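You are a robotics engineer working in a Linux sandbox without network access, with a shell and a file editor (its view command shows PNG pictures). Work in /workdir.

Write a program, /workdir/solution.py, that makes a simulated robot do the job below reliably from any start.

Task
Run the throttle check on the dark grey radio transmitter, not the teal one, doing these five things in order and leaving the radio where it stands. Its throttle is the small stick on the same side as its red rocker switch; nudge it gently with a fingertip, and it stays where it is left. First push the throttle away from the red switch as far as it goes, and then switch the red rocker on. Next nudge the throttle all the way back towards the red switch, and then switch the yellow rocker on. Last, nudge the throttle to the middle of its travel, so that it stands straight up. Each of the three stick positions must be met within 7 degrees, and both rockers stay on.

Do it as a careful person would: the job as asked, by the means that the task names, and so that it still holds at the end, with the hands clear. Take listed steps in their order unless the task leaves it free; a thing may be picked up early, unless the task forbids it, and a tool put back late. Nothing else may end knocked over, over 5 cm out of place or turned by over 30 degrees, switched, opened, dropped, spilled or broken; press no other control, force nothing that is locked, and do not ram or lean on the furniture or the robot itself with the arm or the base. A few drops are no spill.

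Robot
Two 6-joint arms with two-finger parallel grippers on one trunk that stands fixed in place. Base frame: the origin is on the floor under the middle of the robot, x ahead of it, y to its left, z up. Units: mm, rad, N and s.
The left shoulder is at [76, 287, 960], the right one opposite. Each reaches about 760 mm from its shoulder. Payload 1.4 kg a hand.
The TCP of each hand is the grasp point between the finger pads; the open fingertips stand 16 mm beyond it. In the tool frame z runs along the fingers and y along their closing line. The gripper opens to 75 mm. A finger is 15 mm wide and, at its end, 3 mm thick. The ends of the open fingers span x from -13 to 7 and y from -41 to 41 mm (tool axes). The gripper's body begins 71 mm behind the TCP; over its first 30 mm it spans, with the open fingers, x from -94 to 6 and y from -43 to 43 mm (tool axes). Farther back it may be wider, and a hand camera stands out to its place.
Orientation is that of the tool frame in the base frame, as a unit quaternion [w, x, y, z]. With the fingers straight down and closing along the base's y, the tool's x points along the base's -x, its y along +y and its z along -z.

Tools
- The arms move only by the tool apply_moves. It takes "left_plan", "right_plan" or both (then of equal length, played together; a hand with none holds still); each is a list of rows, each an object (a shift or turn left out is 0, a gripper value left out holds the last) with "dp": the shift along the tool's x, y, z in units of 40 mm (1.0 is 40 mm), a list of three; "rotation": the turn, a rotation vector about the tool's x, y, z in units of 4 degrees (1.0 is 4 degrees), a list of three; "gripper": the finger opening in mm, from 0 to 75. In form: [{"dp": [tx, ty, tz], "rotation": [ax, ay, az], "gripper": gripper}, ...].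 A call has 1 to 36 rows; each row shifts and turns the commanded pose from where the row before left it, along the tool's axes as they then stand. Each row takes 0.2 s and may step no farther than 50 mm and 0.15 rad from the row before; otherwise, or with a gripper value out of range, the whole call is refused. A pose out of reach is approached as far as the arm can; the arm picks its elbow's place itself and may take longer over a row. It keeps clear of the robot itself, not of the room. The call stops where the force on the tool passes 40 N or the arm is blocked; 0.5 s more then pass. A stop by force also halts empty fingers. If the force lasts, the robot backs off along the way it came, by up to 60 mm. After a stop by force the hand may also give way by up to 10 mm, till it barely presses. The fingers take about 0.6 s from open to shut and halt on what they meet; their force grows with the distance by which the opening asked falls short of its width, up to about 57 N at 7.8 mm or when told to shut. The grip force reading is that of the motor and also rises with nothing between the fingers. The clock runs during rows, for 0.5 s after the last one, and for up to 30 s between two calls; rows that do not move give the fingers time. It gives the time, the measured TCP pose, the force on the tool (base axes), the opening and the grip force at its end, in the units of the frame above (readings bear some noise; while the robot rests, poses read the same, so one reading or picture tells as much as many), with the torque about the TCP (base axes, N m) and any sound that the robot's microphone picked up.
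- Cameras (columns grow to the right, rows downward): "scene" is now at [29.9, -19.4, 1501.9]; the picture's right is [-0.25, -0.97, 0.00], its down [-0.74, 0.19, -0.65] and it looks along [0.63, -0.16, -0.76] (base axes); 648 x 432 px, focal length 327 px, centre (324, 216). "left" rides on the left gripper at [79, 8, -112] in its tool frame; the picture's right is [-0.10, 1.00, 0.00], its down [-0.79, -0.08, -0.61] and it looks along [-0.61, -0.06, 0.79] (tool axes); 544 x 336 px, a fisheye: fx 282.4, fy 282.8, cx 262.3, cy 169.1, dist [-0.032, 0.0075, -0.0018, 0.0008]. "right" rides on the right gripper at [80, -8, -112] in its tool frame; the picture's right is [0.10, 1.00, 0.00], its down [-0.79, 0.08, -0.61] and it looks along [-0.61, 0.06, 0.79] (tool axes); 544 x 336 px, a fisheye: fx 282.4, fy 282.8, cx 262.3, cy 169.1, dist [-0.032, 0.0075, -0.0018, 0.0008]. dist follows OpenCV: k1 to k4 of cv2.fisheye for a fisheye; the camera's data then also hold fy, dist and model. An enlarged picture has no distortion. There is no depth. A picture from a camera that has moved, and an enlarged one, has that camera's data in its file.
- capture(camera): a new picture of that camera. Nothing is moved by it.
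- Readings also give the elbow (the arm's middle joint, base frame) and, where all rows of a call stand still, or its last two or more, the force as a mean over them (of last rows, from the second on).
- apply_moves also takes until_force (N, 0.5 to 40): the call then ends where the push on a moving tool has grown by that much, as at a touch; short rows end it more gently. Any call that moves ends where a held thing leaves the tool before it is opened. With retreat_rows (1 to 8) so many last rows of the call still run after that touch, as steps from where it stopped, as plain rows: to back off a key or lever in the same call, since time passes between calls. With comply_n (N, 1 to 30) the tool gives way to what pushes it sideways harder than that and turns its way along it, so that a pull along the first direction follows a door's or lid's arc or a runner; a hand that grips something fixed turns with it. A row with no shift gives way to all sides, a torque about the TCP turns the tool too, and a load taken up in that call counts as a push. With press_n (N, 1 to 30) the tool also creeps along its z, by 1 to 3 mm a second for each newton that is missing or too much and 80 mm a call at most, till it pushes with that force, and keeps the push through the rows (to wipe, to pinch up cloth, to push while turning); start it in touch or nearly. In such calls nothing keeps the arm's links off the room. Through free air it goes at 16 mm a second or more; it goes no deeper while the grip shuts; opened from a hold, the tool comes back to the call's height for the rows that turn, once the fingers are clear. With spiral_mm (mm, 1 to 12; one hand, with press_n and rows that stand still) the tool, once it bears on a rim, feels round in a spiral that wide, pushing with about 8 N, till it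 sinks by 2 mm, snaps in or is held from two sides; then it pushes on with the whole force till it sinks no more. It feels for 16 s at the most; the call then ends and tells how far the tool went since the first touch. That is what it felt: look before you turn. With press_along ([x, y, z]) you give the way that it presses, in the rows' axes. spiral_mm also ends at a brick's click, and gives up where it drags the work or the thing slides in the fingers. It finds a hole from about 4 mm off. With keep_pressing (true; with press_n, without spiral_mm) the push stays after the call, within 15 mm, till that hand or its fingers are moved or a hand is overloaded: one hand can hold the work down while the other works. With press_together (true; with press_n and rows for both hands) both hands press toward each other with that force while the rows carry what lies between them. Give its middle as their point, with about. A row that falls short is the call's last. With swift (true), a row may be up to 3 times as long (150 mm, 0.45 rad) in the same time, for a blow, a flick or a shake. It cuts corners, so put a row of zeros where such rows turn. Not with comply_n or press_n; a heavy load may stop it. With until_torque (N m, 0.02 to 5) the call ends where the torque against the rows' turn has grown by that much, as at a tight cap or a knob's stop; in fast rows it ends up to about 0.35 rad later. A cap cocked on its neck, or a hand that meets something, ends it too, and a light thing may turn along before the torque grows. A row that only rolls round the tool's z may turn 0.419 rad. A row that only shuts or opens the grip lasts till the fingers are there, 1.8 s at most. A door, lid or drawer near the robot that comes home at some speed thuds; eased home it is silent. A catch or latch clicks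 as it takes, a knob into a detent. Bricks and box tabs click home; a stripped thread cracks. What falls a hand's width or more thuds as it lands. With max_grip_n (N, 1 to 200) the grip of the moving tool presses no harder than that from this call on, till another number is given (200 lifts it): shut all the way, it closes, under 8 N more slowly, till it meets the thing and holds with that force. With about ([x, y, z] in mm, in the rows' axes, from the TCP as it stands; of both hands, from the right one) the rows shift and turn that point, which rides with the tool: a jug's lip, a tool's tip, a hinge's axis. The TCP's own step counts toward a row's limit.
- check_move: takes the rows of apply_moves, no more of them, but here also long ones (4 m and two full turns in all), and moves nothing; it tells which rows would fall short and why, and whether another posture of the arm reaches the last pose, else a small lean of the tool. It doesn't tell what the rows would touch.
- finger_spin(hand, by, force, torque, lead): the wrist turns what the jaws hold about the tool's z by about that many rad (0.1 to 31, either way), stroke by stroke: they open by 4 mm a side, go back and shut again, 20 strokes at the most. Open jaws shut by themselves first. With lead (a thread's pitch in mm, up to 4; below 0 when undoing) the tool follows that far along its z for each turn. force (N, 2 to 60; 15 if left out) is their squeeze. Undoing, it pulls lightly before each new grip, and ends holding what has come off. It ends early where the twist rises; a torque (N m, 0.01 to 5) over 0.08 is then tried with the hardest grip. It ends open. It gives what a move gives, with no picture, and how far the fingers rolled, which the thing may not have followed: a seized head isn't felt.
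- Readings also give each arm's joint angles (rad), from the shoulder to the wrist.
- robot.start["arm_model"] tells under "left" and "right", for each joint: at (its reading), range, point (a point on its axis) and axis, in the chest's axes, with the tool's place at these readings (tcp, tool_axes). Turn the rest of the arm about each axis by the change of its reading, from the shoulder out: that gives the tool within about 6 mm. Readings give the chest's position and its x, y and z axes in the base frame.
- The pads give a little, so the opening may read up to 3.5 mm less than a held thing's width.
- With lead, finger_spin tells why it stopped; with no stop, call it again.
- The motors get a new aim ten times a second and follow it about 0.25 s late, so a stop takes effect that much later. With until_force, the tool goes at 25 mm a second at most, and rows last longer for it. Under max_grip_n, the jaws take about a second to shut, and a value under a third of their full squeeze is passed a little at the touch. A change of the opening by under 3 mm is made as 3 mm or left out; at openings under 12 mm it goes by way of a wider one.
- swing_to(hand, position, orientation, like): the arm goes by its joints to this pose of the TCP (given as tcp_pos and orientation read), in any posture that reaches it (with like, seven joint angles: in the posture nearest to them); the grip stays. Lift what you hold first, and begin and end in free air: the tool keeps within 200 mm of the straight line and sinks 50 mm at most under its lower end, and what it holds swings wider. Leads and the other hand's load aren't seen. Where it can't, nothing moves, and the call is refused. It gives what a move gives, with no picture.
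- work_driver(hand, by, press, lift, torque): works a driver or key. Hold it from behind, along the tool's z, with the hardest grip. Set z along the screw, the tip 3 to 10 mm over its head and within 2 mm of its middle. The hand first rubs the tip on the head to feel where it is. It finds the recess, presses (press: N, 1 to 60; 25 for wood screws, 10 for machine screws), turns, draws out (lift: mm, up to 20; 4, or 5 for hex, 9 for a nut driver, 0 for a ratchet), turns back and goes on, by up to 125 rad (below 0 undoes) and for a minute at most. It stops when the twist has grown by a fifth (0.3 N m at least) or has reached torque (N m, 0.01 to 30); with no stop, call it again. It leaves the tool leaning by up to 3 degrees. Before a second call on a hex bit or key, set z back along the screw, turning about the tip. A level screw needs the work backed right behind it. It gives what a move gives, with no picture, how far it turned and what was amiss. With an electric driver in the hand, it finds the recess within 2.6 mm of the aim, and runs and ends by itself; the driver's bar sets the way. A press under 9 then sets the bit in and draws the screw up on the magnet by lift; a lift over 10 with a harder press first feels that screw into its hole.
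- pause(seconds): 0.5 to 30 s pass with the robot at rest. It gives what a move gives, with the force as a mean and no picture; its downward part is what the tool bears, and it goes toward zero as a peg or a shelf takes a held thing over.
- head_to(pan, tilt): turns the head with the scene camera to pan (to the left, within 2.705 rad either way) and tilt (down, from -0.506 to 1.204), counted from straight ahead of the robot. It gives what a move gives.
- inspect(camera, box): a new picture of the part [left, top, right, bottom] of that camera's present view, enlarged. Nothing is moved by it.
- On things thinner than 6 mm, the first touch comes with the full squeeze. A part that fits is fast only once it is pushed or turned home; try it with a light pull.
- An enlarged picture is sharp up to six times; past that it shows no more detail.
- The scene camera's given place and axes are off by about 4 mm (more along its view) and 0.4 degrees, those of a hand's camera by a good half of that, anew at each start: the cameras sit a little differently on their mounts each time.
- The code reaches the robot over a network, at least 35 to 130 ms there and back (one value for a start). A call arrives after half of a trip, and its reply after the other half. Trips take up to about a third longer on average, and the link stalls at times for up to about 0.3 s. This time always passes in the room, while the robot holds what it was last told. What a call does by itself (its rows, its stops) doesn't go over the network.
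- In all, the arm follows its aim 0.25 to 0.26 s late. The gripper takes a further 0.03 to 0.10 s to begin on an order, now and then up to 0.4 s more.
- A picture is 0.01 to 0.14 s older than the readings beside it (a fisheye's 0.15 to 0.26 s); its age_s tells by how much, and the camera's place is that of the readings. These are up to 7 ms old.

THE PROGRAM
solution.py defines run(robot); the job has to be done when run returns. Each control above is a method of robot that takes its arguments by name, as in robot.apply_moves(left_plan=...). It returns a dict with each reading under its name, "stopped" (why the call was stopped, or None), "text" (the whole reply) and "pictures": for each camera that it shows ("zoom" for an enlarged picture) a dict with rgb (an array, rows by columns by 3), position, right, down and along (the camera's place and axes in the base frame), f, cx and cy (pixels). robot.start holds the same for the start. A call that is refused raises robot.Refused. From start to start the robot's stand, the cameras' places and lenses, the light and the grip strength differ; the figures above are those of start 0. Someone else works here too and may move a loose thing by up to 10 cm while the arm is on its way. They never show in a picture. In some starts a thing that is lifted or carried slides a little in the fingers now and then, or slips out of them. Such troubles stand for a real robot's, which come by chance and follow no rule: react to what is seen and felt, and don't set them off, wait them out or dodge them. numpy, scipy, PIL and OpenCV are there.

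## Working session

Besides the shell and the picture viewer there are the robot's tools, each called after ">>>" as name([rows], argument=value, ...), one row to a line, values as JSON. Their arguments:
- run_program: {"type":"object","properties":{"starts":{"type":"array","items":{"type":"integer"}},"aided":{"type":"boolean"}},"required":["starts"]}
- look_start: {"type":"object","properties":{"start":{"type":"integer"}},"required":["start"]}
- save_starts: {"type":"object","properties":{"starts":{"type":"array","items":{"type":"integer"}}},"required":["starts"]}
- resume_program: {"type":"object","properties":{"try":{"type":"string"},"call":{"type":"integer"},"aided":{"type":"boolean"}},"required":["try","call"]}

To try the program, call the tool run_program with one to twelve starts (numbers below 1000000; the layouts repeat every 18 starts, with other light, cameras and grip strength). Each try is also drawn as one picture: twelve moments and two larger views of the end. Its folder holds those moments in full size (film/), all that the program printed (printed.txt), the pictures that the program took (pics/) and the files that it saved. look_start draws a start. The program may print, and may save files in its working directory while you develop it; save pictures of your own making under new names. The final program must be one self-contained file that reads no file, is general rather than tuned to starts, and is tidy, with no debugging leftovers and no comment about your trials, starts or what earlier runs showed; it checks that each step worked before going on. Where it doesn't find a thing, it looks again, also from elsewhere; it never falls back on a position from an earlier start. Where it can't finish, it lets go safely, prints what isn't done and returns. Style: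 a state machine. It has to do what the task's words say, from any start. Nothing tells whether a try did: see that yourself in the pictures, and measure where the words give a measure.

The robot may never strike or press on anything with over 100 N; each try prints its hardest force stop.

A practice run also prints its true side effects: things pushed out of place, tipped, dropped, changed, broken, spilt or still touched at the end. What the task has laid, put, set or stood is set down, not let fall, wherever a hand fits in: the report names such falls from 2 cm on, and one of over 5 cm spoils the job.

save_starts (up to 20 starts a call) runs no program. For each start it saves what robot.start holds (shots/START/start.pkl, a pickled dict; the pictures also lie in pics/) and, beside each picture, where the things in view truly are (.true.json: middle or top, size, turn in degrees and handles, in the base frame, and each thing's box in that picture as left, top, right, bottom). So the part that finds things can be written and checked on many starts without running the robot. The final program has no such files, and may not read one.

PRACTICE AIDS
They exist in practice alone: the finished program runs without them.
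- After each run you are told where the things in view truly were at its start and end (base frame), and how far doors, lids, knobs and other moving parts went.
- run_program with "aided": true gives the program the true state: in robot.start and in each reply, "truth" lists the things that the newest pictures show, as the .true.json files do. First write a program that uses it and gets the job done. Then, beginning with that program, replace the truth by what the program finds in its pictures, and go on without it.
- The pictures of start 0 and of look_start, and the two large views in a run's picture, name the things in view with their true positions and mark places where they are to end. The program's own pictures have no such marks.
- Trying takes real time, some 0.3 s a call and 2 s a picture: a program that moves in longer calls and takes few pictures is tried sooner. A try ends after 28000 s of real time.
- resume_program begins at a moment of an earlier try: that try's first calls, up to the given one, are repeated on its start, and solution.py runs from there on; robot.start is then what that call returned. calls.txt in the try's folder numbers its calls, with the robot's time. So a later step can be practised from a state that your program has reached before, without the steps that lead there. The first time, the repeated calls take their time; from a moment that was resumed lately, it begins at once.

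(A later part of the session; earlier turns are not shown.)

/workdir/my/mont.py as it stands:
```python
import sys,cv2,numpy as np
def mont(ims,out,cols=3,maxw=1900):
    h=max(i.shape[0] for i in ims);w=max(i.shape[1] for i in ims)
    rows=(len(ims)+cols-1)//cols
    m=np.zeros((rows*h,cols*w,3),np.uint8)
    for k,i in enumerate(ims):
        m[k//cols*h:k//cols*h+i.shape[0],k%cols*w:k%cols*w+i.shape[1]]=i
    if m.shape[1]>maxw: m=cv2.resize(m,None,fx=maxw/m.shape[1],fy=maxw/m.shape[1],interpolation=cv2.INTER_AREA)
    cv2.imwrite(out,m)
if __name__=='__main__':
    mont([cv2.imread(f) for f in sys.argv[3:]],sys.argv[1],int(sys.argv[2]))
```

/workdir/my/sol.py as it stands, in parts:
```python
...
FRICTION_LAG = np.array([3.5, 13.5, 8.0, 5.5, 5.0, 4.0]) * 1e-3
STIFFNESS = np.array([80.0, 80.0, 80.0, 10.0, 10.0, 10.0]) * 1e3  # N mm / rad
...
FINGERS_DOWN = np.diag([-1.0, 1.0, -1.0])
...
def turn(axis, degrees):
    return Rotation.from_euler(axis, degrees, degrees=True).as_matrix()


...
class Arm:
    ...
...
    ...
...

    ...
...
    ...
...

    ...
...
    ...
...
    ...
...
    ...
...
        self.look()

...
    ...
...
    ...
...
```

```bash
        if face is not None and is_dark_grey(picture, face):
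            return face
    return None


def red_side(picture, face):
    """The sign of the red rocker's y on the face."""
    colours = picture.colours(face([(ROCKER_X, y, ROCKER_TOP_Z) for y in (ROCKER_Y, -ROCKER_Y)]))
    greenness = colours[:, 1] / (colours[:, 0] + 1)
    return 1 if greenness[0] < greenness[1] else -1


def stick_angle(picture, face, y):
    """The stick's lean, from the bright cap on its knob; None where that isn't seen."""
    angles = np.arange(-STICK_TRAVEL - 3, STICK_TRAVEL + 3, 0.2)
    rings = np.array([circle(32) * radius + [0, 0, CAP_HEIGHT]
                      for radius in (CAP_RADIUS / 2, CAP_RADIUS - 0.45, CAP_RADIUS + 0.45)])
    points = np.array([(face @ stick_pose(y, angle))(rings) for angle in angles])
    core, inside, outside = sample(picture.log_grey, picture.project(points)).transpose(1, 0, 2)
    evidence = np.tanh((inside - outside - np.abs(inside - core)) / 0.2)
    scores = np.nan_to_num(np.maximum(evidence, -0.1)).mean(axis=1)
    best = scores.argmax()
    rival = scores[np.abs(angles - angles[best]) > 5].max()
    return angles[best] if scores[best] > max(0.25, 1.3 * rival) else None


def rocker_angle(picture, face, y):
    """The rocker's tilt (above 0 is on), from its outline; None where that is hidden."""
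    pivot = np.array([ROCKER_X, y, ROCKER_PIVOT_Z])
    gx, gy = np.mgrid[-21:21:0.125, -17:17:0.125]
    grid = np.stack([gx, gy, np.zeros_like(gx)], axis=-1)
    colours = np.nan_to_num(picture.colours(face(grid + pivot)))
    chroma = colours[..., 0] - colours[..., 2]
    ground, paint = np.percentile(chroma, [40, 90])
    if paint - ground < 25:
        return None
    labels, _ = ndimage.label(chroma > (ground + paint) / 2)
    patch = labels == 1 + np.bincount(labels.ravel())[1:].argmax()
    directions = circle(24).T
    extents = (grid[patch] @ directions).max(axis=0)
    eye = face.inverse()(picture.pose.pos) - pivot
    core = np.array(list(itertools.product((-11.6, 11.6), (-6.1, 6.1), (0.6, 1.65))))
    angles = np.arange(-12.0, 12.1, 0.5)
    misfits = []
    for angle in angles:
        sight = core @ turn("y", -angle).T - eye
        outline = eye - sight * eye[2] / sight[:, 2:]
        misfits.append(np.std((outline @ directions).max(axis=0) - extents))
    return angles[np.argmin(misfits)] if min(misfits) < 0.3 else None


def finger_corner(picture, pixel):
    """The top corner of an open finger near this pixel; None unless it stands out cleanly."""
    half, zoom = 34, 4
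    patch = cv2.getRectSubPix(picture.grey, (2 * half + 1, 2 * half + 1), tuple(map(float, pixel)))
    patch = cv2.resize(patch, None, fx=zoom, fy=zoom, interpolation=cv2.INTER_CUBIC)
    dark, bright = np.percentile(patch, [1, 65])
    labels, count = ndimage.label(patch < (dark + bright) / 2)
    on_bottom = np.bincount(labels[-1], minlength=count + 1)[1:]
    if bright < 1.6 * dark or not on_bottom.any():
        return None
    rows, columns = np.nonzero(labels == 1 + on_bottom.argmax())
    top = rows.min()
    width = (rows == top + 6 * zoom).sum() / zoom
    if top == 0 or not 8 < width < 22:
        return None
    end = rows < top + 4 * zoom
    corner = np.array([columns[end].mean(), rows[end].mean() - 2 * zoom])
    return (corner + 0.5) / zoom - 0.5 - half + pixel


def mount_error(picture, tool, gap):
    """How far the open fingers appear from their places (tool axes), or None."""
    spread = np.array([0.0, gap + 2 * CORNER_OUTSET, 0.0])
    corners = [finger_corner(picture, picture.project(tool(TIP_CORNER + k * spread)))
               for k in (0.5, -0.5)]
    if any(corner is None for corner in corners):
        return None
    rays = np.array([picture.ray(corner) for corner in corners]) @ tool.rot
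    system = rays.T * [1, -1]
    depths = np.linalg.lstsq(system, spread, rcond=None)[0]
    error = tool.inverse()(picture.pose.pos) + depths @ rays / 2 - TIP_CORNER
    sound = np.linalg.norm(system @ depths - spread) < 1.2 and np.linalg.norm(error) < 13
    return error if sound else None


# -------------------------------------------------------------------- arms

class Arm:
    """One arm, commanded joint by joint so that each joint's friction is allowed for."""

    def __init__(self, robot, name):
        self.robot, self.name = robot, name
        model = robot.start["arm_model"][name]
        chest = Pose(np.transpose(robot.start["chest axes"]), robot.start["chest position"])
        self.zero = np.array(model["at"])[JOINTS]
        self.low, self.high = np.array(model["range"])[JOINTS].T
        self.points = chest(np.array(model["point"])[JOINTS])
        self.axes = np.array(model["axis"])[JOINTS] @ chest.rot.T
        tool_rot = from_rotvec(to_rotvec(np.transpose(model["tool_axes"])))
        self.tool_at_zero = chest @ Pose(tool_rot, model["tcp"])
        self.parked = self.solve(Pose(FINGERS_DOWN, PARK[name]), self.zero)
        self.read(robot.start)
        self.aim = self.joints.copy()
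        self.bias = np.zeros(6)

    def forward(self, joints):
        """The tool's pose and the Jacobian at these joint angles."""
        chain, points, axes = Pose(np.eye(3), np.zeros(3)), [], []
        turns = from_rotvec(self.axes * (joints - self.zero)[:, None])
        for point, axis, rot in zip(self.points, self.axes, turns):
            points.append(chain(point))
            axes.append(chain.rot @ axis)
            chain = chain @ Pose(rot, point - rot @ point)
        tool = chain @ self.tool_at_zero
        return tool, np.hstack([np.cross(axes, tool.pos - np.array(points)), axes]).T

    def solve(self, goal, joints):
        """The joint angles near the given ones that put the tool at goal, or None."""
        weights = np.array([1.0, 1.0, 1.0, 200.0, 200.0, 200.0])
        for _ in range(25):
            tool, jacobian = self.forward(joints)
            error = np.append(goal.pos - tool.pos, to_rotvec(goal.rot @ tool.rot.T)) * weights
            if np.linalg.norm(error) < 0.01:
                return joints
            jacobian = jacobian * weights[:, None]
            step = np.linalg.solve(jacobian.T @ jacobian + 25 * np.eye(6), jacobian.T @ error)
            joints = joints + step / max(1.0, np.abs(step).max() / 0.5)
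        return None

    def solve_tip(self, rot, tip, margin):
        """The joint angles for a fingertip pose, if they keep margin from their limits."""
        joints = self.solve(Pose(rot, tip - rot @ TIP), self.parked)
        if joints is None or np.any(joints < self.low + margin) or np.any(joints > self.high - margin):
            return None
        return joints

    def tip_jacobian(self):
        tool, jacobian = self.forward(self.joints)
        return jacobian[:3] + np.cross(jacobian[3:].T, tool.rot @ TIP).T

    def read(self, reply):
        w, x, y, z = reply[self.name + "_orientation"]
        self.tool = Pose(Rotation.from_quat([x, y, z, w]).as_matrix(), reply[self.name + "_tcp_pos"])
        self.gap = reply[self.name + "_finger_gap"]
        rounded = np.array(reply[self.name + "_joint angles"])[JOINTS]
        exact = self.solve(self.tool, rounded)
        self.joints = rounded if exact is None else exact

    def command(self, aims, gripper=None):
        """Plays one row for each joint aim and lets the arm settle; gives why it stopped."""
        poses = [self.forward(aim)[0] for aim in [self.aim, *aims, aims[-1]]]
        steps = [before.inverse() @ after for before, after in zip(poses, poses[1:])]
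        rows = [{"dp": (step.pos / 40).tolist(),
                 "rotation": (np.degrees(to_rotvec(step.rot)) / 4).tolist()} for step in steps]
        if gripper is not None:
            rows[0]["gripper"] = gripper
        for first in range(0, len(rows), 36):
            reply = self.robot.apply_moves(**{self.name + "_plan": rows[first:first + 36]})
            self.read(reply)
            if reply["stopped"]:
                self.aim, self.bias = self.joints.copy(), np.zeros(6)
                return reply["stopped"]
        self.aim = aims[-1]
        return None

    def ramp(self, start, end, row_mm):
        """Joint aims from start to end, in rows of at most about row_mm."""
        poses = [self.forward(joints)[0] for joints in np.linspace(start, end, 9)]
        steps = [before.inverse() @ after for before, after in zip(poses, poses[1:])]
        size = max(max(np.linalg.norm(step.pos) / row_mm, np.linalg.norm(to_rotvec(step.rot)) / 0.11)
                   for step in steps)
        return list(np.linspace(start, end, int(size * len(steps)) + 2)[1:])

    def move(self, goal, row_mm):
        """Goes to these joint angles; each joint that moves first takes up its friction lag."""
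        moving = np.abs(goal - self.joints) > 7e-4
        lead = self.bias + np.sign(goal - self.joints) * FRICTION_LAG
        taut = np.where(moving, self.joints + lead, self.aim)
        end = np.where(moving, goal + lead, self.aim)
        stopped = self.command(self.ramp(self.aim, taut, 20) + self.ramp(taut, end, row_mm))
        if stopped:
            raise Setback(f"the {self.name} arm was stopped: {stopped}")
        miss = np.where(moving, goal - self.joints, 0.0)
        self.bias += miss - 0.8 * np.clip(miss, -0.012, 0.012)

    def shift(self, offset, rot, row_mm):
        """Moves the fingertip by offset (base axes) with the whole arm."""
        goal = self.solve_tip(rot, self.tool(TIP) + offset, JOINT_MARGIN / 3)
        if goal is None:
            raise Setback(f"the {self.name} arm does not reach far enough")
        self.move(goal, row_mm)

    def fine_goal(self, offset):
        """Joint angles for a small, exact shift of the fingertip: mostly by the wrist."""
        jacobian, goal = self.tip_jacobian(), self.joints.copy()
        if offset[2]:
            goal[FINE_JOINTS] += np.linalg.lstsq(jacobian[:, FINE_JOINTS], offset, rcond=None)[0]
        else:
            wrist = FINE_JOINTS[1:]
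            goal[wrist] += np.linalg.lstsq(jacobian[:2, wrist], offset[:2], rcond=None)[0]
        return goal

    def press(self, gap, force):
        """Lowers the fingertip by gap, bears down with about this force and lets up again."""
        rest = self.aim
        travel = self.fine_goal(np.array([0.0, 0.0, -gap])) - self.joints
        bend = self.tip_jacobian().T @ [0.0, 0.0, -force] / STIFFNESS
        touch = self.joints + travel + self.bias + np.sign(travel) * FRICTION_LAG
        full = self.joints + travel + self.bias + bend + np.clip(bend, -FRICTION_LAG, FRICTION_LAG)
        stopped = self.command(self.ramp(rest, touch, 4) + self.ramp(touch, full, 8))
        stopped = stopped or self.command(self.ramp(full, touch, 12))
        if stopped:
            raise Setback(f"the press was stopped: {stopped}")

    def grip(self, opening):
        if abs(self.gap - opening) > 2:
            self.command([self.aim] * 3, gripper=opening)


class Finger:
    """An arm's shut fingers as one fingertip, steered over the face by its camera."""

    def __init__(self, robot, name):
        self.robot, self.arm = robot, Arm(robot, name)
        self.tip_in_camera = None
        self.at_work = False
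        self.radio = self.stance = None  # the face and the hand's rotation, base frame
        self.picture = self.face = None  # the last picture and the face as it appears there
        self.tip = None  # the fingertip's pose in the face frame

    def snap(self):
        return Picture(self.robot.inspect(camera=self.arm.name, box=HAND_BOX)["pictures"]["zoom"])

    def calibrate(self, goal):
        """On the way to goal, finds where the fingertip lies before the camera."""
        self.arm.grip(75)
        start, errors = self.arm.joints, []
        for share in (0.6, 0.7, 0.8, 0.9, 0.5, 0.4, 0.3, 0.2, 0.1):
            self.arm.move(start + share * (goal - start), 35)
            picture, tool = self.snap(), self.arm.tool
            error = mount_error(picture, tool, self.arm.gap)
            if error is None:
                continue
            alike = [other for other in errors if np.linalg.norm(other - error) < 1.5]
            if alike:
                tip = Pose(np.eye(3), TIP + np.mean([error, *alike], axis=0))
                self.tip_in_camera = picture.pose.inverse() @ tool @ tip
                return
            errors.append(error)
        raise Setback(f"the {self.arm.name} fingertips are not clearly seen")

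    def arrive(self, radio, stance, place):
        """Brings the fingertip through free air to a place well above the face."""
        self.radio, self.stance = radio, stance
        goal = self.arm.solve_tip(stance, radio(place), 0.0)
        if self.tip_in_camera is None:
            self.calibrate(goal)
        self.arm.grip(0)
        self.at_work, self.face = True, None
        self.arm.move(goal, 25)
        self.look()

    def look(self):
        """Finds the face, and the fingertip on it, in a new picture."""
        height = self.radio.pos[2]
        for _ in range(2):
            picture = self.snap()
            face = find_face(picture, (height - 60, height + 60), self.face)
            if face is not None:
                break
        else:
            raise Setback("the hand camera does not see the radio")
        tip = face.inverse() @ picture.pose @ self.tip_in_camera
        before, leeway = (self.face, 12.0) if self.face else (self.radio, 35.0)
        jump = np.linalg.norm(face(tip.pos) - before(tip.pos))
        twist = np.degrees(to_rotvec(face.rot @ self.radio.rot.T)[2])
        if jump > leeway or abs(twist) > 12:
            raise Setback("the radio has been moved")
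        self.picture, self.face, self.tip = picture, face, tip

    def step(self, offset, row_mm=6.0):
        """Shifts the fingertip by offset (face axes), by the wrist if it is small, and looks."""
        offset = self.radio.rot @ offset
        goal = self.arm.fine_goal(offset)
        strayed = np.linalg.norm(to_rotvec(self.arm.forward(goal)[0].rot @ self.stance.T))
        within = np.all(goal > self.arm.low + 0.04) and np.all(goal < self.arm.high - 0.04)
        if np.abs(offset).max() < 7 and strayed < 0.22 and within:
            self.arm.move(goal, 2.0)
        else:
            self.arm.shift(offset, self.stance, row_mm)
        self.look()

    def sweep(self, place, row_mm):
        """Carries the fingertip to a place on the face with the whole arm, and looks."""
        self.arm.shift(self.radio.rot @ (place - self.tip.pos), self.stance, row_mm)
        self.look()

    def settle(self, place, tolerance):
        """Steers the fingertip till it is seen within tolerance (x, y, z) of a place."""
        for _ in range(10):
            error = place - self.tip.pos
            if np.all(np.abs(error) <= tolerance):
                return
            if abs(error[2]) <= tolerance[2] and np.abs(error).max() < 7:
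                error[2] = 0.0
            self.step(error)
        raise Setback("the fingertip does not settle in its place")

    def withdraw(self):
        """Lifts the hand off the radio and parks it out of the head camera's way."""
        if self.at_work:
            self.at_work = False
            rise = max(0.0, self.radio.pos[2] + HOVER_Z - self.arm.tool(TIP)[2])
            above = self.arm.solve_tip(self.stance, self.arm.tool(TIP) + [0, 0, rise], 0.0)
            if rise > 10 and above is not None:
                self.arm.move(above, 12)
        if np.abs(self.arm.joints - self.arm.parked).max() > 0.05:
            self.arm.move(self.arm.parked, 35)


# ----------------------------------------------------------- state machine

class State(Enum):
    SURVEY = auto()
    THROTTLE_AWAY = auto()
    RED_ON = auto()
    THROTTLE_BACK = auto()
    YELLOW_ON = auto()
    THROTTLE_MIDDLE = auto()
    FINAL_CHECK = auto()
    GIVE_UP = auto()
    END = auto()


STEPS = {State.THROTTLE_AWAY: "throttle pushed away from the red switch",
         State.RED_ON: "red rocker switched on",
         State.THROTTLE_BACK: "throttle nudged back towards the red switch",
         State.YELLOW_ON: "yellow rocker switched on",
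         State.THROTTLE_MIDDLE: "throttle nudged to the middle",
         State.FINAL_CHECK: "last look with the hands clear"}


class ThrottleCheck:
    def __init__(self, robot):
        self.robot = robot
        self.fingers = [Finger(robot, name) for name in PARK]
        self.radio = self.side = self.overview = None
        self.to_do = list(STEPS)
        self.setbacks = 0

    def run(self):
        handlers = {State.SURVEY: self.survey,
                    State.THROTTLE_AWAY: lambda: self.set_throttle(STICK_TRAVEL),
                    State.RED_ON: lambda: self.switch_on(self.side * ROCKER_Y),
                    State.THROTTLE_BACK: lambda: self.set_throttle(-STICK_TRAVEL),
                    State.YELLOW_ON: lambda: self.switch_on(-self.side * ROCKER_Y),
                    State.THROTTLE_MIDDLE: lambda: self.set_throttle(0.0),
                    State.FINAL_CHECK: self.final_check,
                    State.GIVE_UP: self.give_up}
        state = State.SURVEY
        while state is not State.END:
            try:
                state = handlers[state]()
            except (Setback, self.robot.Refused) as trouble:
                print(f"{state.name}: {trouble}")
                self.setbacks += 1
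                state = State.SURVEY if self.setbacks <= MAX_SETBACKS else State.GIVE_UP

    def step_done(self, angle):
        print(f"done: {STEPS[self.to_do.pop(0)]} ({angle:+.1f} degrees)")
        return self.to_do[0] if self.to_do else State.END

    def survey(self):
        """Parks both hands and finds the dark grey radio with the head camera."""
        for finger in self.fingers:
            finger.withdraw()
        for pan, tilt in HEAD_VIEWS:
            self.robot.head_to(pan=pan, tilt=tilt)
            for picture in self.close_ups():
                face = find_face(picture, (500, 1000))
                if face is not None:
                    heading = np.degrees(np.arctan2(face.rot[1, 0], face.rot[0, 0]))
                    self.radio = Pose(turn("z", heading), face.pos)
                    self.side, self.overview = red_side(picture, face), (picture, face)
                    return self.to_do[0]
        raise Setback("the dark grey radio is not in sight")

    def close_ups(self):
        """Enlarged pictures of each place where a red and a yellow patch lie side by side."""
        def enlarged(middle, width):
            half = size * min(width / size[0], 1.0) / 2
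            middle = np.clip(middle, half, size - half)
            box = [int(round(edge)) for edge in (*(middle - half), *(middle + half))]
            return Picture(self.robot.inspect(camera="scene", box=box)["pictures"]["zoom"])

        wide = Picture(self.robot.capture(camera="scene")["pictures"]["scene"])
        size = np.array(wide.grey.shape[::-1], float)
        rockers = np.array([(ROCKER_X, y, ROCKER_TOP_Z) for y in (ROCKER_Y, -ROCKER_Y)])
        for closer in (False, True):
            view = enlarged(size / 2, size[0] / 2) if closer else wide
            spots = colour_spots(view, 5)
            guesses = [level_pose(view, pair, rockers)
                       for pair in itertools.product(spots["red"], spots["yellow"])]
            guesses = [guess for guess in guesses if guess is not None
                       and 600 < guess.pos[2] < 950 and np.linalg.norm(guess.pos[:2]) < 950]
            guesses.sort(key=lambda guess: (not is_dark_grey(view, guess), abs(guess.pos[1])))
            for guess in guesses[:5]:
                ends = wide.project(guess(rockers))
                yield enlarged(ends.mean(axis=0), 3.4 * np.linalg.norm(ends[0] - ends[1]))

    def take_stance(self, y, places, best_sideways, best_forward):
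        """Brings a fingertip to places[0], leaning as near to the best as reaches all places.

        The fingers close along the face's x, so that their flat sides face the way
        the stick travels, and the camera looks across the face.
        """
        options = []
        for side, sideways, forward, skew in itertools.product(
                (1, -1), (best_sideways, 5), range(-40, 50, 5), range(-30, 31, 10)):
            across_face = side * y < 0
            if across_face and sideways > 5:
                continue
            cost = (abs(forward - best_forward) + 0.7 * abs(sideways - best_sideways)
                    + skew ** 2 / 40 + 20 * across_face)
            options.append((cost, side, sideways, forward, skew))
        for _, side, sideways, forward, skew in sorted(options):
            stance = (self.radio.rot @ turn("y", -forward) @ turn("x", -side * sideways)
                      @ turn("z", side * (90 + skew)) @ FINGERS_DOWN)
            for finger in self.fingers:
                if all(finger.arm.solve_tip(stance, self.radio(place), JOINT_MARGIN) is not None
                       for place in places):
                    for other in self.fingers:
                        if other is not finger:
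                            other.withdraw()
                    finger.arrive(self.radio, stance, places[0])
                    return finger
        raise Setback("the radio is out of reach")

    @staticmethod
    def read_control(finger, reader, x, y):
        """Reads a control's angle from above, from elsewhere if the fingers hide it."""
        outward = -np.sign(finger.tip.rot[1, 0])
        for dx, dy in ((0, 15), (-20, 30), (20, 30), (0, 45)):
            place = np.array([x + dx, y + outward * dy, HOVER_Z])
            if np.abs(place - finger.tip.pos).max() > 10:
                finger.sweep(place, 12)
            angle = reader(finger.picture, finger.face, y)
            if angle is not None:
                return angle
        raise Setback("the control cannot be made out")

    def set_throttle(self, goal):
        y = self.side * STICK_Y
        places = [(0, y + 15 * self.side, HOVER_Z), (30, y, 45), (-30, y, 45), (-30, y, 15)]
        finger = self.take_stance(y, places, 20, -5 if goal < 0 else 10)
        angle = self.read_control(finger, stick_angle, 0, y)
        for _ in range(4):
            if abs(angle - goal) > STICK_TOLERANCE:
                self.nudge(finger, y, angle, goal)
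                angle = self.read_control(finger, stick_angle, 0, y)
        if abs(angle - goal) > STICK_TOLERANCE:
            raise Setback(f"the throttle stands at {angle:.0f} degrees instead of {goal:.0f}")
        return self.step_done(angle)

    @staticmethod
    def nudge(finger, y, angle, goal):
        """Lowers the fingertip beside the knob, eases the stick to goal and lifts off."""
        def meets(lean, tip_y, tip_z):
            return touch_x(stick_pose(y, lean), finger.tip.rot, tip_y, tip_z, way)

        way = np.sign(goal - angle)
        lane = y + 3.0 * finger.tip.rot[1, 0]
        low = stroke_z(angle, way)
        beside = [meets(angle, lane, z) for z in np.arange(low - 3, 34, 2.0)]
        x = way * (min(way * touch for touch in beside if touch is not None) - 7.0)
        finger.settle(np.array([x, lane, 42.0]), (2.0, 2.5, 4.0))
        finger.sweep(np.array([x, lane, 26.0]), 5)
        finger.settle(np.array([x, lane, low]), (3.0, 2.5, 2.5))

        slip = 0.0  # how much farther the fingertip has to go than its shape suggests
        for _ in range(20):
            tip = finger.tip.pos
            end = meets(goal, tip[1], tip[2])
            if end is None or abs(tip[1] - lane) > 6:
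                break
            left = way * (end - tip[0]) + slip
            if left > 6.5:
                stride = min(7.0, left - 4.0)
                height = stroke_z(angle + way * 1.5 * stride, way)
                finger.sweep(np.array([tip[0] + way * stride, lane, height]), 2.5)
            elif left > -2.0:
                finger.step(np.array([way * np.clip(left, 0.7, 3.0), 0.0, 0.0]), 2.0)
            else:
                break
            seen = stick_angle(finger.picture, finger.face, y)
            if seen is None:
                if way * (end - finger.tip.pos[0]) + slip < 0.5:
                    break
                continue
            touch = meets(seen, *finger.tip.pos[1:])
            if way * (seen - angle) > 0.9 and touch is not None:
                slip = np.clip(way * (finger.tip.pos[0] - touch), -3.0, 3.0)
            angle = seen
            if way * (goal - angle) < 0.7:
                break

        finger.step(np.array([-way * 4.0, 0.0, 0.0]), 2.0)
        finger.sweep(np.array([finger.tip.pos[0] - way * 3.0, lane, 48.0]), 8)

    def switch_on(self, y):
        """Presses the rocker's marked end, harder each time, till it is seen to be on."""
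        above = np.array([ROCKER_X - PRESS_LEVER, y, ROCKER_TOP_Z + 4.5])
        hover = np.array([above[0], y + 15 * np.sign(y), HOVER_Z])
        finger = self.take_stance(y, [hover, above], -5, 0)
        angle = self.read_control(finger, rocker_angle, above[0], y)
        for force in PRESS_FORCES:
            if angle < 2:
                finger.settle(above + [0, 0, 8], (3.0, 3.0, 4.0))
                finger.settle(above, (0.8, 1.5, 1.8))
                finger.arm.press(finger.tip.pos[2] - ROCKER_TOP_Z, force)
                finger.arm.shift(np.array([0.0, 0.0, 35.0]), finger.stance, 8)
                finger.look()
                angle = self.read_control(finger, rocker_angle, above[0], y)
        if angle < 2:
            raise Setback("the rocker is still off")
        return self.step_done(angle)

    def final_check(self):
        """With the hands parked, makes sure that the throttle still stands upright."""
        self.survey()
        angle = stick_angle(*self.overview, self.side * STICK_Y)
        if angle is None or abs(angle) > STICK_TOLERANCE + 1.5:
            self.to_do.insert(0, State.THROTTLE_MIDDLE)
            raise Setback("the throttle is not seen upright")
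        return self.step_done(angle)

    def give_up(self):
        for finger in self.fingers:
            try:
                finger.withdraw()
            except (Setback, self.robot.Refused) as trouble:
                print(f"the {finger.arm.name} hand is not parked: {trouble}")
        print("not done: " + "; ".join(STEPS[state] for state in self.to_do))
        return State.END


def run(robot):
    ThrottleCheck(robot).run()
EOF
cat > my/dev.py <<'EOF'


# ---- practice wrapper
import pickle as _pk
_LOG=[]
class _Rec:
    def __init__(s,r): s._r=r;s.start=r.start;s.Refused=r.Refused
    def __getattr__(s,n):
        def f(**k):
            o=getattr(s._r,n)(**k);_LOG.append((n,k,o));return o
        return f
_look=Finger.look
def _l(s):
    _look(s);_LOG.append(('look',s.arm.name,dict(face=(s.face.rot,s.face.pos),tip=(s.tip.rot,s.tip.pos))))
Finger.look=_l
_cmd=Arm.command
_F={}
def _c(s,aims,gripper=None):
    import sys
    q0=s.joints;r=_cmd(s,aims,gripper);who=sys._getframe(1).f_code.co_name+'/'+sys._getframe(2).f_code.co_name
    _LOG.append(('cmd',s.name,dict(who=who,q0=q0,q=s.joints,aim=aims[-1],bias=s.bias.copy(),goal=sys._getframe(1).f_locals.get('goal'),J=s.forward(s.joints)[1])))
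    if who.startswith('press') and PRESSLOOK: _F[s.name].look()
    return r
Arm.command=_c
PRESSLOOK=True
def run(robot):
    try:
        t=ThrottleCheck(_Rec(robot));_F.update({f.arm.name:f for f in t.fingers});t.run()
    finally: _pk.dump(_LOG,open('log.pkl','wb'))
EOF
cat > my/rep.py <<'EOF'
import sys,pickle
from sol import *
np.set_printoptions(precision=1,suppress=True,linewidth=200)
def truth(o,name,near):
    T=o.get('truth') or []
    T=T['things'] if isinstance(T,dict) else T
    T=[t for t in T if t['name']==name and np.linalg.norm(np.array(t['centre'])-near)<130]
    return T[0]['now'] if T else None
f=lambda v:'  -  ' if v is None else '%5.1f'%v
if __name__=='__main__':
  L=pickle.load(open(sys.argv[1]+'/log.pkl','rb'));s=''
  for i,(n,k,o) in enumerate(L):
    if n=='inspect': pic=o
    if n=='apply_moves': mv=o
    if n=='cmd':
        s=o['who']
        if o['goal'] is not None: s+=' miss '+str(o['J'][:3]@(o['q']-o['goal']))
        if s.startswith('press'): s+=' F%s tau%s aim-q%s %s'%(mv[k+'_force'],(o['J'].T@np.r_[np.array(mv[k+'_force'])/1e3,mv[k+'_moment']]).round(2).tolist(),((o['aim']-o['q'])*1e3).round(),[l for l in mv['text'].split('\n') if 'sound' in l or 'heard' in l or 'click' in l])
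    if n=='look':
        P=Picture(pic['pictures']['zoom']);F=Pose(*o['face']);tip=o['tip'][1]
        if tip[0]>-45: m='stick '+f(stick_angle(P,F,45))+f(truth(pic,'radio throttle stick',F.pos))
        else: m='rock  '+f(rocker_angle(P,F,52*np.sign(tip[1])))+f(truth(pic,'radio power switch' if tip[1]>0 else 'radio arm switch',F.pos))
        print(i,k[0],tip,m,s)
EOF
cat my/sol.py my/dev.py > solution.py; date
```

```text
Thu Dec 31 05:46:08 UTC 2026
```

>>> run_program(starts=[0], aided=true)

```text
start 0: the program ran to its end; ended at 165 s after 128 calls; force stops 0; side effects: radio was pushed out of place; picture: runs/006_start0/film.png
truly, at the start (base frame, mm): radio throttle stick middle [535.0, 45.0, 800.0], turned to -13.0 degrees (shut -26.0, open 26.0); radio power switch middle [492.0, 52.0, 783.0], turned to -7.0 degrees (shut -7.0, open 7.0); radio arm switch middle [492.0, -52.0, 783.0], turned to -7.0 degrees (shut -7.0, open 7.0); radio power switch middle [492.0, -248.0, 783.0], turned to -7.0 degrees (shut -7.0, open 7.0); radio roll stick middle [542.0, -45.0, 801.0], turned to 0.0 degrees (shut -26.0, open 26.0); radio throttle stick middle [529.0, -255.0, 797.0], turned to -26.0 degrees (shut -26.0, open 26.0); battery pack middle [470.0, 200.0, 759.0], turned 0.0 degrees; radio transmitter middle [533.0, 0.0, 759.0], turned -90.0 degrees; radio arm switch middle [492.0, -352.0, 783.0], turned to -7.0 degrees (shut -7.0, open 7.0); radio transmitter middle [533.0, -300.0, 759.0], turned -90.0 degrees; radio roll stick middle [542.0, -345.0, 801.0], turned to 0.0 degrees (shut -26.0, open 26.0); sign stand middle [473.0, 400.0, 781.0], turned -90.0 degrees; battery pack middle [610.0, 200.0, 762.0], turned -6.0 degrees
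truly, at the end (base frame, mm): radio throttle stick middle [640.0, 13.0, 800.0], turned to -12.2 degrees (shut -26.0, open 26.0); radio power switch middle [611.0, 46.0, 783.0], turned to -7.0 degrees (shut -7.0, open 7.0); radio arm switch middle [545.0, -34.0, 783.0], turned to -7.0 degrees (shut -7.0, open 7.0); radio power switch middle [492.0, -248.0, 783.0], turned to -7.0 degrees (shut -7.0, open 7.0); radio arm switch middle [492.0, -352.0, 783.0], turned to -7.0 degrees (shut -7.0, open 7.0); sign stand middle [473.0, 400.0, 781.0], turned -90.0 degrees; battery pack middle [470.0, 200.0, 759.0], turned 0.0 degrees; radio throttle stick middle [529.0, -255.0, 797.0], turned to -26.0 degrees (shut -26.0, open 26.0); radio roll stick middle [542.0, -345.0, 801.0], turned to 0.0 degrees (shut -26.0, open 26.0); radio transmitter middle [533.0, -300.0, 759.0], turned -90.0 degrees; battery pack middle [610.0, 200.0, 762.0], turned -6.0 degrees
truly, parts that move: radio throttle stick turns from -26 (shut) to 26 (open) degrees: -13 at the start, -13 to -13 on the way, -13 at the end; radio power switch turns from -7 (shut) to 7 (open) degrees: -7 at the start, -7 to -7 on the way, -7 at the end; radio arm switch turns from -7 (shut) to 7 (open) degrees: -7 at the start, -7 to -7 on the way, -7 at the end; radio power switch turns from -7 (shut) to 7 (open) degrees: -7 at the start, -7 to -7 on the way, -7 at the end; radio roll stick turns from -26 (shut) to 26 (open) degrees: 0 at the start, 0 to 0 on the way, 0 at the end; radio throttle stick turns from -26 (shut) to 26 (open) degrees: -26 at the start, -26 to -26 on the way, -26 at the end; radio arm switch turns from -7 (shut) to 7 (open) degrees: -7 at the start, -7 to -7 on the way, -7 at the end; radio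 roll stick turns from -26 (shut) to 26 (open) degrees: 0 at the start, 0 to 0 on the way, 0 at the end
THROTTLE_AWAY: the radio has been moved
THROTTLE_AWAY: the radio has been moved
THROTTLE_AWAY: the radio has been moved
THROTTLE_AWAY: the hand camera does not see the radio
THROTTLE_AWAY: the hand camera does not see the radio
THROTTLE_AWAY: the hand camera does not see the radio
THROTTLE_AWAY: the hand camera does not see the radio
not done: throttle pushed away from the red switch; red rocker switched on; throttle nudged back towards the red switch; yellow rocker switched on; throttle nudged to the middle; last look with the hands clear
```

```bash
cd /workdir/my; python3 rep.py ../runs/006_start0 | head -24; cat > show.py <<'EOF'
import sys,pickle
from mont import mont
L=pickle.load(open(sys.argv[1]+'/log.pkl','rb'))
ims=[]
for i in map(int,sys.argv[3:]):
    while L[i][0] not in('inspect','capture'): i-=1
    ims.append(list(L[i][2]['pictures'].values())[0]['rgb'][:432,:,::-1])
mont(ims,'/workdir/my/m.png',int(sys.argv[2]),1650)
EOF
python3 - <<'EOF'
import pickle
L=pickle.load(open('../runs/006_start0/log.pkl','rb'))
print([(i,k['camera'][0]) for i,(n,k,o) in enumerate(L) if n=='inspect'][:30])
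EOF
```

```text
21 l [ 7.5 64.1 55.4] stick -13.4-13.0 move/arrive miss [ 0.9 -1.6  0.2]
25 l [-23.4  42.8  39.6] stick -13.2-13.0 move/shift miss [-0.8  0.6 -1.1]
29 l [-25.6  43.6  24. ] stick -13.0-13.0 move/shift miss [-1.7  0.9 -3.4]
33 l [-25.   42.8  16.6] stick -13.2-13.0 move/step miss [-1.8  0.  -1. ]
37 l [-17.1  39.5  20.5] stick -12.8-13.0 move/shift miss [ 2.7 -0.3  0.6]
41 l [-17.3  39.6  20.6] stick -13.0-13.0 move/shift miss [-6.2 -2.   0.3]
45 l [-17.   39.8  20.7] stick -12.8-13.0 move/shift miss [-3.2 -2.3  1.2]
49 l [-16.8  40.   20.3] stick -12.6-13.0 move/shift miss [-3.3 -2.  -0.1]
53 l [-16.3  40.4  20.3] stick -12.4-13.0 move/shift miss [-0.5 -2.1  0.4]
57 l [-16.1  40.7  19.8] stick -12.8-12.9 move/shift miss [-1.7 -1.6 -0.2]
61 l [-15.9  41.   19.8] stick -12.6-12.9 move/shift miss [-1.6 -1.3 -0.2]
65 l [-15.7  41.4  19.6] stick -13.0-12.9 move/shift miss [-0.5 -1.1 -0.6]
79 l [ 7.7 69.3 53.5] stick -13.0-12.8 move/arrive miss [ 2.4  1.6 -0. ]
83 l [-21.8  43.9  38.5] stick -13.0-12.8 move/shift miss [ 0.7  0.9 -2.2]
87 l [-21.4  43.1  27.8] stick -13.0-12.8 move/shift miss [0.2 0.6 0.5]
91 l [-19.3  42.8  21.3] stick -13.0-12.8 move/shift miss [ 2.6 -0.   3.3]
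95 l [-21.8  41.5  18.7] stick -13.0-12.8 move/step miss [ 0.2 -0.9  0.3]
99 l [-14.7  41.4  21.6] stick -12.6-12.8 move/shift miss [0.9 1.2 1.4]
103 l [-14.6  40.5  20. ] stick -12.6-12.8 move/shift miss [-4.   0.1  0.1]
107 l [-14.6  40.   19.4] stick -12.4-12.8 move/shift miss [-3.3 -1.3 -0.7]
111 l [-14.3  39.9  19.7] stick -12.4-12.8 move/shift miss [-0.3 -1.4  0.1]
115 l [-14.1  39.7  19.3] stick -12.4-12.8 move/shift miss [-1.2 -2.2 -0.8]
119 l [-14.   39.9  18.9] stick -12.2-12.8 move/shift miss [-2.3 -1.  -1.1]
123 l [-13.9  39.8  18.9] stick -12.2-12.8 move/shift miss [-1.7 -1.3 -1.1]
[(6, 's'), (9, 'l'), (12, 'l'), (15, 'l'), (20, 'l'), (24, 'l'), (28, 'l'), (32, 'l'), (36, 'l'), (40, 'l'), (44, 'l'), (48, 'l'), (52, 'l'), (56, 'l'), (60, 'l'), (64, 'l'), (68, 'l'), (75, 's'), (78, 'l'), (82, 'l'), (86, 'l'), (90, 'l'), (94, 'l'), (98, 'l'), (102, 'l'), (106, 'l'), (110, 'l'), (114, 'l'), (118, 'l'), (122, 'l')]
```

```bash
cd /workdir/my; python3 show.py ../runs/006_start0 3 33 41 65; python3 - <<'EOF'
import pickle,numpy as np
from sol import *
np.set_printoptions(precision=1,suppress=True,linewidth=200)
L=pickle.load(open('../runs/006_start0/log.pkl','rb'))
for i,(n,k,o) in enumerate(L[:66]):
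    if n=='apply_moves': mv=o
    if n=='cmd': c=o
    if n=='inspect': T=[(t['centre'],t['yaw']) for t in o['truth'] if t['name']=='radio transmitter' and t['centre'][1]>-150]
    if n=='look' and i>28: print(i,mv['left_tcp_pos'],mv['left_force'],((c['aim']-c['q'])*1e3).round(),T)
EOF
```

```text
29 [512.8, 39.7, 819.8] [1.0, -0.3, 1.5] [ 4.  8.  4. -5.  5.  3.] [([533.0, 0.0, 759.0], -90.0)]
33 [513.3, 38.7, 812.7] [-5.1, 1.3, 1.0] [ 2. 11.  1. -8. -8.  8.] [([533.0, 0.0, 759.0], -90.0)]
37 [522.6, 37.8, 816.6] [-4.4, 1.5, 0.5] [-2.  6.  2. -6.  6. -4.] [([533.0, 0.0, 759.0], -90.0)]
41 [523.5, 38.4, 816.3] [-7.4, 0.3, 0.2] [ -9.  12.  -6. -16.   2.   1.] [([533.0, 0.0, 759.0], -90.0)]
45 [527.0, 38.7, 816.8] [-5.3, 0.6, 1.4] [ -9.  12.  -3. -30.  10.   8.] [([536.0, 0.0, 759.0], -91.0)]
49 [530.6, 39.1, 815.9] [-6.2, 0.9, 0.0] [ -9.   8.   1. -25.  12.   4.] [([538.0, 0.0, 759.0], -93.0)]
53 [536.9, 39.1, 816.0] [-5.6, 1.4, 1.7] [ -8.  10.  -6. -20.  15.   8.] [([543.0, -1.0, 759.0], -95.0)]
57 [542.2, 39.2, 815.6] [-7.5, 1.1, 0.3] [ -9.  11.  -7. -14.  14.   4.] [([546.0, -2.0, 759.0], -97.0)]
61 [547.5, 39.3, 815.6] [-6.5, 0.9, 1.4] [ -9.  11.  -7. -16.  14.   6.] [([550.0, -2.0, 759.0], -99.0)]
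65 [553.9, 39.3, 815.3] [-7.6, 0.9, 0.7] [ -9.   4.   5. -23.  13.   2.] [([555.0, -2.0, 759.0], -101.0)]
```

View /workdir/my/m.png

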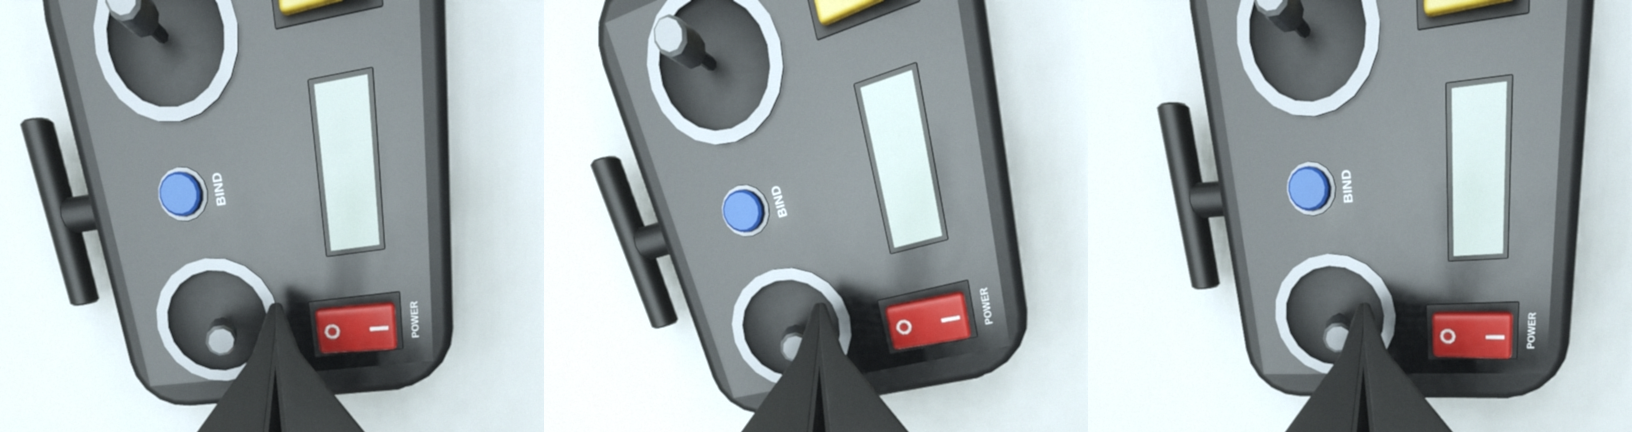

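```bash
cd /workdir; cat my/sol.py my/dev.py - > solution.py <<'EOF'
def _exp(t):
    t.survey();L,R=t.fingers
    st=t.radio.rot@turn('y',-20)@turn('x',25)@turn('z',-80)@FINGERS_DOWN
    R.arrive(t.radio,st,np.array([-24,-75,58.]))
    R.settle(np.array([-24,-67,20.]),(3,3,4));R.settle(np.array([-24,-65,8.]),(1.5,1.5,2))
    a=R.arm;travel=a.fine_goal(np.array([0,0,-(R.tip.pos[2]-2.5)]))-a.joints
    base=a.joints+travel+a.bias;Jt=a.tip_jacobian()
    a.command(a.ramp(a.aim,base+np.sign(travel)*FRICTION_LAG,4));R.look()
    def press(F):
        bend=Jt.T@[0,0,-F]/STIFFNESS
        a.command(a.ramp(a.aim,base+bend+np.clip(bend,-FRICTION_LAG,FRICTION_LAG),8))
    for F in (4,8,14): press(F)
    st=t.radio.rot@turn('y',-10)@turn('x',-20)@turn('z',80)@FINGERS_DOWN
    L.arrive(t.radio,st,np.array([0,60,58.]))
    L.settle(np.array([-24,42,42.]),(2,2.5,4));L.sweep(np.array([-24,42,26.]),5);L.settle(np.array([-22,42,18.]),(3,2.5,2.5))
    b=L.arm;idx=[1,3,4]
    def press_push(d):
        dq=np.zeros(6);dq[idx]=np.linalg.solve(b.tip_jacobian()[:,idx],d)
        b.command(b.ramp(b.aim,b.aim+dq,2))
    for i in range(16):
        e=np.array([0,42,19])-L.tip.pos
        press_push([4,.4*e[1],.4*e[2]])
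        s=stick_angle(L.picture,L.face,45)
        if s and s>24.5: break
    b.command(b.ramp(b.aim,b.joints,4));L.look()
    L.withdraw();press(0);R.withdraw()
ThrottleCheck.run=_exp
EOF
```

```text
(no output)
```

>>> run_program(starts=[0], aided=true)

```text
start 0: the program ran to its end; ended at 85 s after 83 calls; force stops 0; side effects: none; picture: runs/007_start0/film.png
truly, at the start (base frame, mm): radio throttle stick middle [535.0, 45.0, 800.0], turned to -13.0 degrees (shut -26.0, open 26.0); radio power switch middle [492.0, 52.0, 783.0], turned to -7.0 degrees (shut -7.0, open 7.0); radio arm switch middle [492.0, -52.0, 783.0], turned to -7.0 degrees (shut -7.0, open 7.0); radio power switch middle [492.0, -248.0, 783.0], turned to -7.0 degrees (shut -7.0, open 7.0); radio roll stick middle [542.0, -45.0, 801.0], turned to 0.0 degrees (shut -26.0, open 26.0); radio throttle stick middle [529.0, -255.0, 797.0], turned to -26.0 degrees (shut -26.0, open 26.0); battery pack middle [470.0, 200.0, 759.0], turned 0.0 degrees; radio transmitter middle [533.0, 0.0, 759.0], turned -90.0 degrees; radio arm switch middle [492.0, -352.0, 783.0], turned to -7.0 degrees (shut -7.0, open 7.0); radio transmitter middle [533.0, -300.0, 759.0], turned -90.0 degrees; radio roll stick middle [542.0, -345.0, 801.0], turned to 0.0 degrees (shut -26.0, open 26.0); sign stand middle [473.0, 400.0, 781.0], turned -90.0 degrees; battery pack middle [610.0, 200.0, 762.0], turned -6.0 degrees
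truly, at the end (base frame, mm): radio throttle stick middle [561.0, 39.0, 800.0], turned to -12.4 degrees (shut -26.0, open 26.0); radio power switch middle [520.0, 55.0, 783.0], turned to -7.0 degrees (shut -7.0, open 7.0); radio arm switch middle [500.0, -47.0, 783.0], turned to -7.0 degrees (shut -7.0, open 7.0); radio power switch middle [492.0, -248.0, 783.0], turned to -7.0 degrees (shut -7.0, open 7.0); radio arm switch middle [492.0, -352.0, 783.0], turned to -7.0 degrees (shut -7.0, open 7.0); sign stand middle [473.0, 400.0, 781.0], turned -90.0 degrees; battery pack middle [470.0, 200.0, 759.0], turned 0.0 degrees; radio throttle stick middle [529.0, -255.0, 797.0], turned to -26.0 degrees (shut -26.0, open 26.0); radio roll stick middle [542.0, -345.0, 801.0], turned to 0.0 degrees (shut -26.0, open 26.0); radio transmitter middle [533.0, -300.0, 759.0], turned -90.0 degrees; radio roll stick middle [550.0, -50.0, 801.0], turned to -0.0 degrees (shut -26.0, open 26.0); battery pack middle [610.0, 200.0, 762.0], turned -6.0 degrees
truly, parts that move: radio throttle stick turns from -26 (shut) to 26 (open) degrees: -13 at the start, -13.1 to -13 on the way, -13 at the end; radio power switch turns from -7 (shut) to 7 (open) degrees: -7 at the start, -7 to -7 on the way, -7 at the end; radio arm switch turns from -7 (shut) to 7 (open) degrees: -7 at the start, -7 to -7 on the way, -7 at the end; radio power switch turns from -7 (shut) to 7 (open) degrees: -7 at the start, -7 to -7 on the way, -7 at the end; radio roll stick turns from -26 (shut) to 26 (open) degrees: 0 at the start, 0 to 0 on the way, -0 at the end; radio throttle stick turns from -26 (shut) to 26 (open) degrees: -26 at the start, -26 to -26 on the way, -26 at the end; radio arm switch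 turns from -7 (shut) to 7 (open) degrees: -7 at the start, -7 to -7 on the way, -7 at the end; radio roll stick turns from -26 (shut) to 26 (open) degrees: 0 at the start, 0 to 0 on the way, 0 at the end
```

```bash
cd /workdir/my; python3 rep.py ../runs/007_start0 | sed 's/press_push\/_exp//; s/ \[\]$//; s/  */ /g'
```

```text
21 r [-18.4 -82. 61.1] stick - -13.0 move/arrive miss [2. 0.7 1.1]
25 r [-24.4 -67. 20. ] stick - -13.0 move/shift miss [-1.2 -0.1 -0.5]
29 r [-25.8 -65.8 6.7] stick - -13.0 move/shift miss [-2. -0.7 -1.2]
33 r [-24.2 -64.9 6.6] stick - -13.0 move/step miss [ 0.1 0.1 -1.2]
37 r [-23.4 -64.9 4.2] stick - -13.0 _exp/run
41 r [-23.5 -64.9 4.1] stick - -13.0 press/_exp F[0.4, 0.7, 6.5] tau[0.22, -3.14, -2.04, -0.69, -0.54, 0.13] aim-q[ 2. 39. 19. 50. 38. -7.]
45 r [-23.5 -65. 4.1] stick - -13.0 press/_exp F[-1.5, -1.0, 10.6] tau[-0.16, -4.84, -2.54, -0.78, -0.79, 0.1] aim-q[ 0. 63. 28. 100. 70. -16.]
49 r [-23.5 -65. 4. ] stick - -13.0 press/_exp F[1.0, 0.2, 17.3] tau[-0.2, -8.54, -5.5, -2.0, -1.28, 0.28] aim-q[ 2. 97. 54. 152. 124. -25.]
64 l [ 5.3 65.8 55.7] stick -13.4-13.0 move/arrive miss [-0.9 0. -0.2]
68 l [-25.7 42.7 38.5] stick -13.2-13.0 move/shift miss [-1.9 0.1 -1.7]
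72 l [-24.7 42.1 26.6] stick -13.2-13.1 move/shift miss [-0.9 0. -0.7]
76 l [-24.7 42.3 16.6] stick -13.2-13.1 move/shift miss [-1.9 2.1 -1.4]
80 l [-22.4 42.3 14.5] stick -13.2-13.1 F[-5.2, 2.3, 0.1] tau[0.27, 0.79, 1.78, 1.19, -0.15, -0.19] aim-q[ -1. 5. 7. -17. 9. 4.]
84 l [-17.5 42.8 14. ] stick -13.2-13.1 F[-3.1, 1.1, 0.2] tau[0.29, 0.44, 1.04, 0.73, -0.09, -0.12] aim-q[-1. 3. 3. -8. 2. -1.]
88 l [-16.4 42.4 14.4] stick -12.2-13.0 F[-2.8, 1.3, 0.7] tau[0.09, 0.06, 0.72, 0.55, -0.08, -0.11] aim-q[ 1. -0. 3. -16. 11. 2.]
92 l [-16.3 42.5 13.2] stick -12.6-13.0 F[-1.7, 0.9, 0.7] tau[0.01, -0.1, 0.37, 0.32, -0.08, -0.06] aim-q[ -0. -2. 0. -25. 15. 1.]
96 l [-16.2 42.5 13.1] stick -12.4-13.0 F[-2.0, 1.1, 1.2] tau[-0.0, -0.34, 0.29, 0.31, -0.2, -0.06] aim-q[ -0. -5. -1. -35. 21. 4.]
100 l [-16.1 42.5 13.1] stick -12.4-13.0 F[-0.2, -0.4, 1.1] tau[0.28, -0.52, -0.29, -0.05, -0.23, -0.0] aim-q[ -1. -8. -4. -44. 27. 7.]
104 l [-16.1 42.5 13.1] stick -12.4-13.0 F[-3.7, 1.5, 0.3] tau[0.24, 0.4, 1.14, 0.77, -0.15, -0.14] aim-q[ -0. -12. -5. -55. 32. 8.]
108 l [-15.9 42.7 12.9] stick -12.4-13.0 F[-1.3, 1.0, -0.4] tau[-0.1, 0.51, 0.7, 0.44, -0.02, -0.05] aim-q[ -1. -14. -6. -63. 32. 9.]
112 l [-15.6 42.8 13. ] stick -12.4-13.0 F[-5.1, 1.4, -0.2] tau[0.65, 0.92, 1.78, 1.16, -0.23, -0.2] aim-q[ -1. -17. -4. -68. 30. 16.]
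116 l [-15.1 42.9 13.3] stick -12.6-13.0 F[2.3, -0.4, -1.6] tau[-0.41, 0.53, -0.18, -0.29, 0.25, 0.09] aim-q[ -3. -19. -6. -61. 24. 15.]
120 l [-14.8 43.1 13.5] stick -12.6-12.9 F[-0.3, -0.2, -1.7] tau[0.21, 0.93, 0.63, 0.22, 0.03, -0.06] aim-q[ -3. -23. -4. -64. 22. 17.]
124 l [-14.5 43.4 13.7] stick -12.6-12.9 F[-0.2, 0.0, -1.6] tau[0.09, 0.94, 0.65, 0.27, 0.01, -0.03] aim-q[ -5. -25. -4. -67. 18. 14.]
128 l [-14.2 43.5 14.3] stick -12.6-12.9 F[-0.5, 0.0, -2.7] tau[0.18, 1.57, 1.11, 0.44, 0.08, -0.07] aim-q[ -5. -25. -8. -65. 17. 13.]
132 l [-14. 43.6 14.5] stick -12.6-12.9 F[0.1, 0.1, -1.8] tau[-0.05, 1.01, 0.64, 0.24, 0.08, -0.01] aim-q[ -5. -27. -7. -73. 20. 14.]
136 l [-13.8 44. 15.2] stick -12.8-12.9 F[-0.4, -0.3, -2.7] tau[0.25, 1.51, 1.01, 0.37, 0.06, -0.03] aim-q[ -5. -27. -9. -75. 17. 14.]
140 l [-13.6 44.2 16.5] stick -12.6-12.9 F[0.6, -0.1, -1.6] tau[-0.06, 0.83, 0.41, 0.11, 0.04, 0.0] aim-q[ -5. -27. -11. -68. 18. 14.]
144 l [-13.9 44.6 16.8] stick -12.8-12.9 _exp/run
152 r [-25.1 -65.8 4.3] stick - -12.4 press/_exp F[-0.5, -1.5, -0.6] tau[-0.54, 0.35, 0.4, 0.14, 0.19, -0.09] aim-q[ 3. 1. -5. 18. -2. -2.]
```

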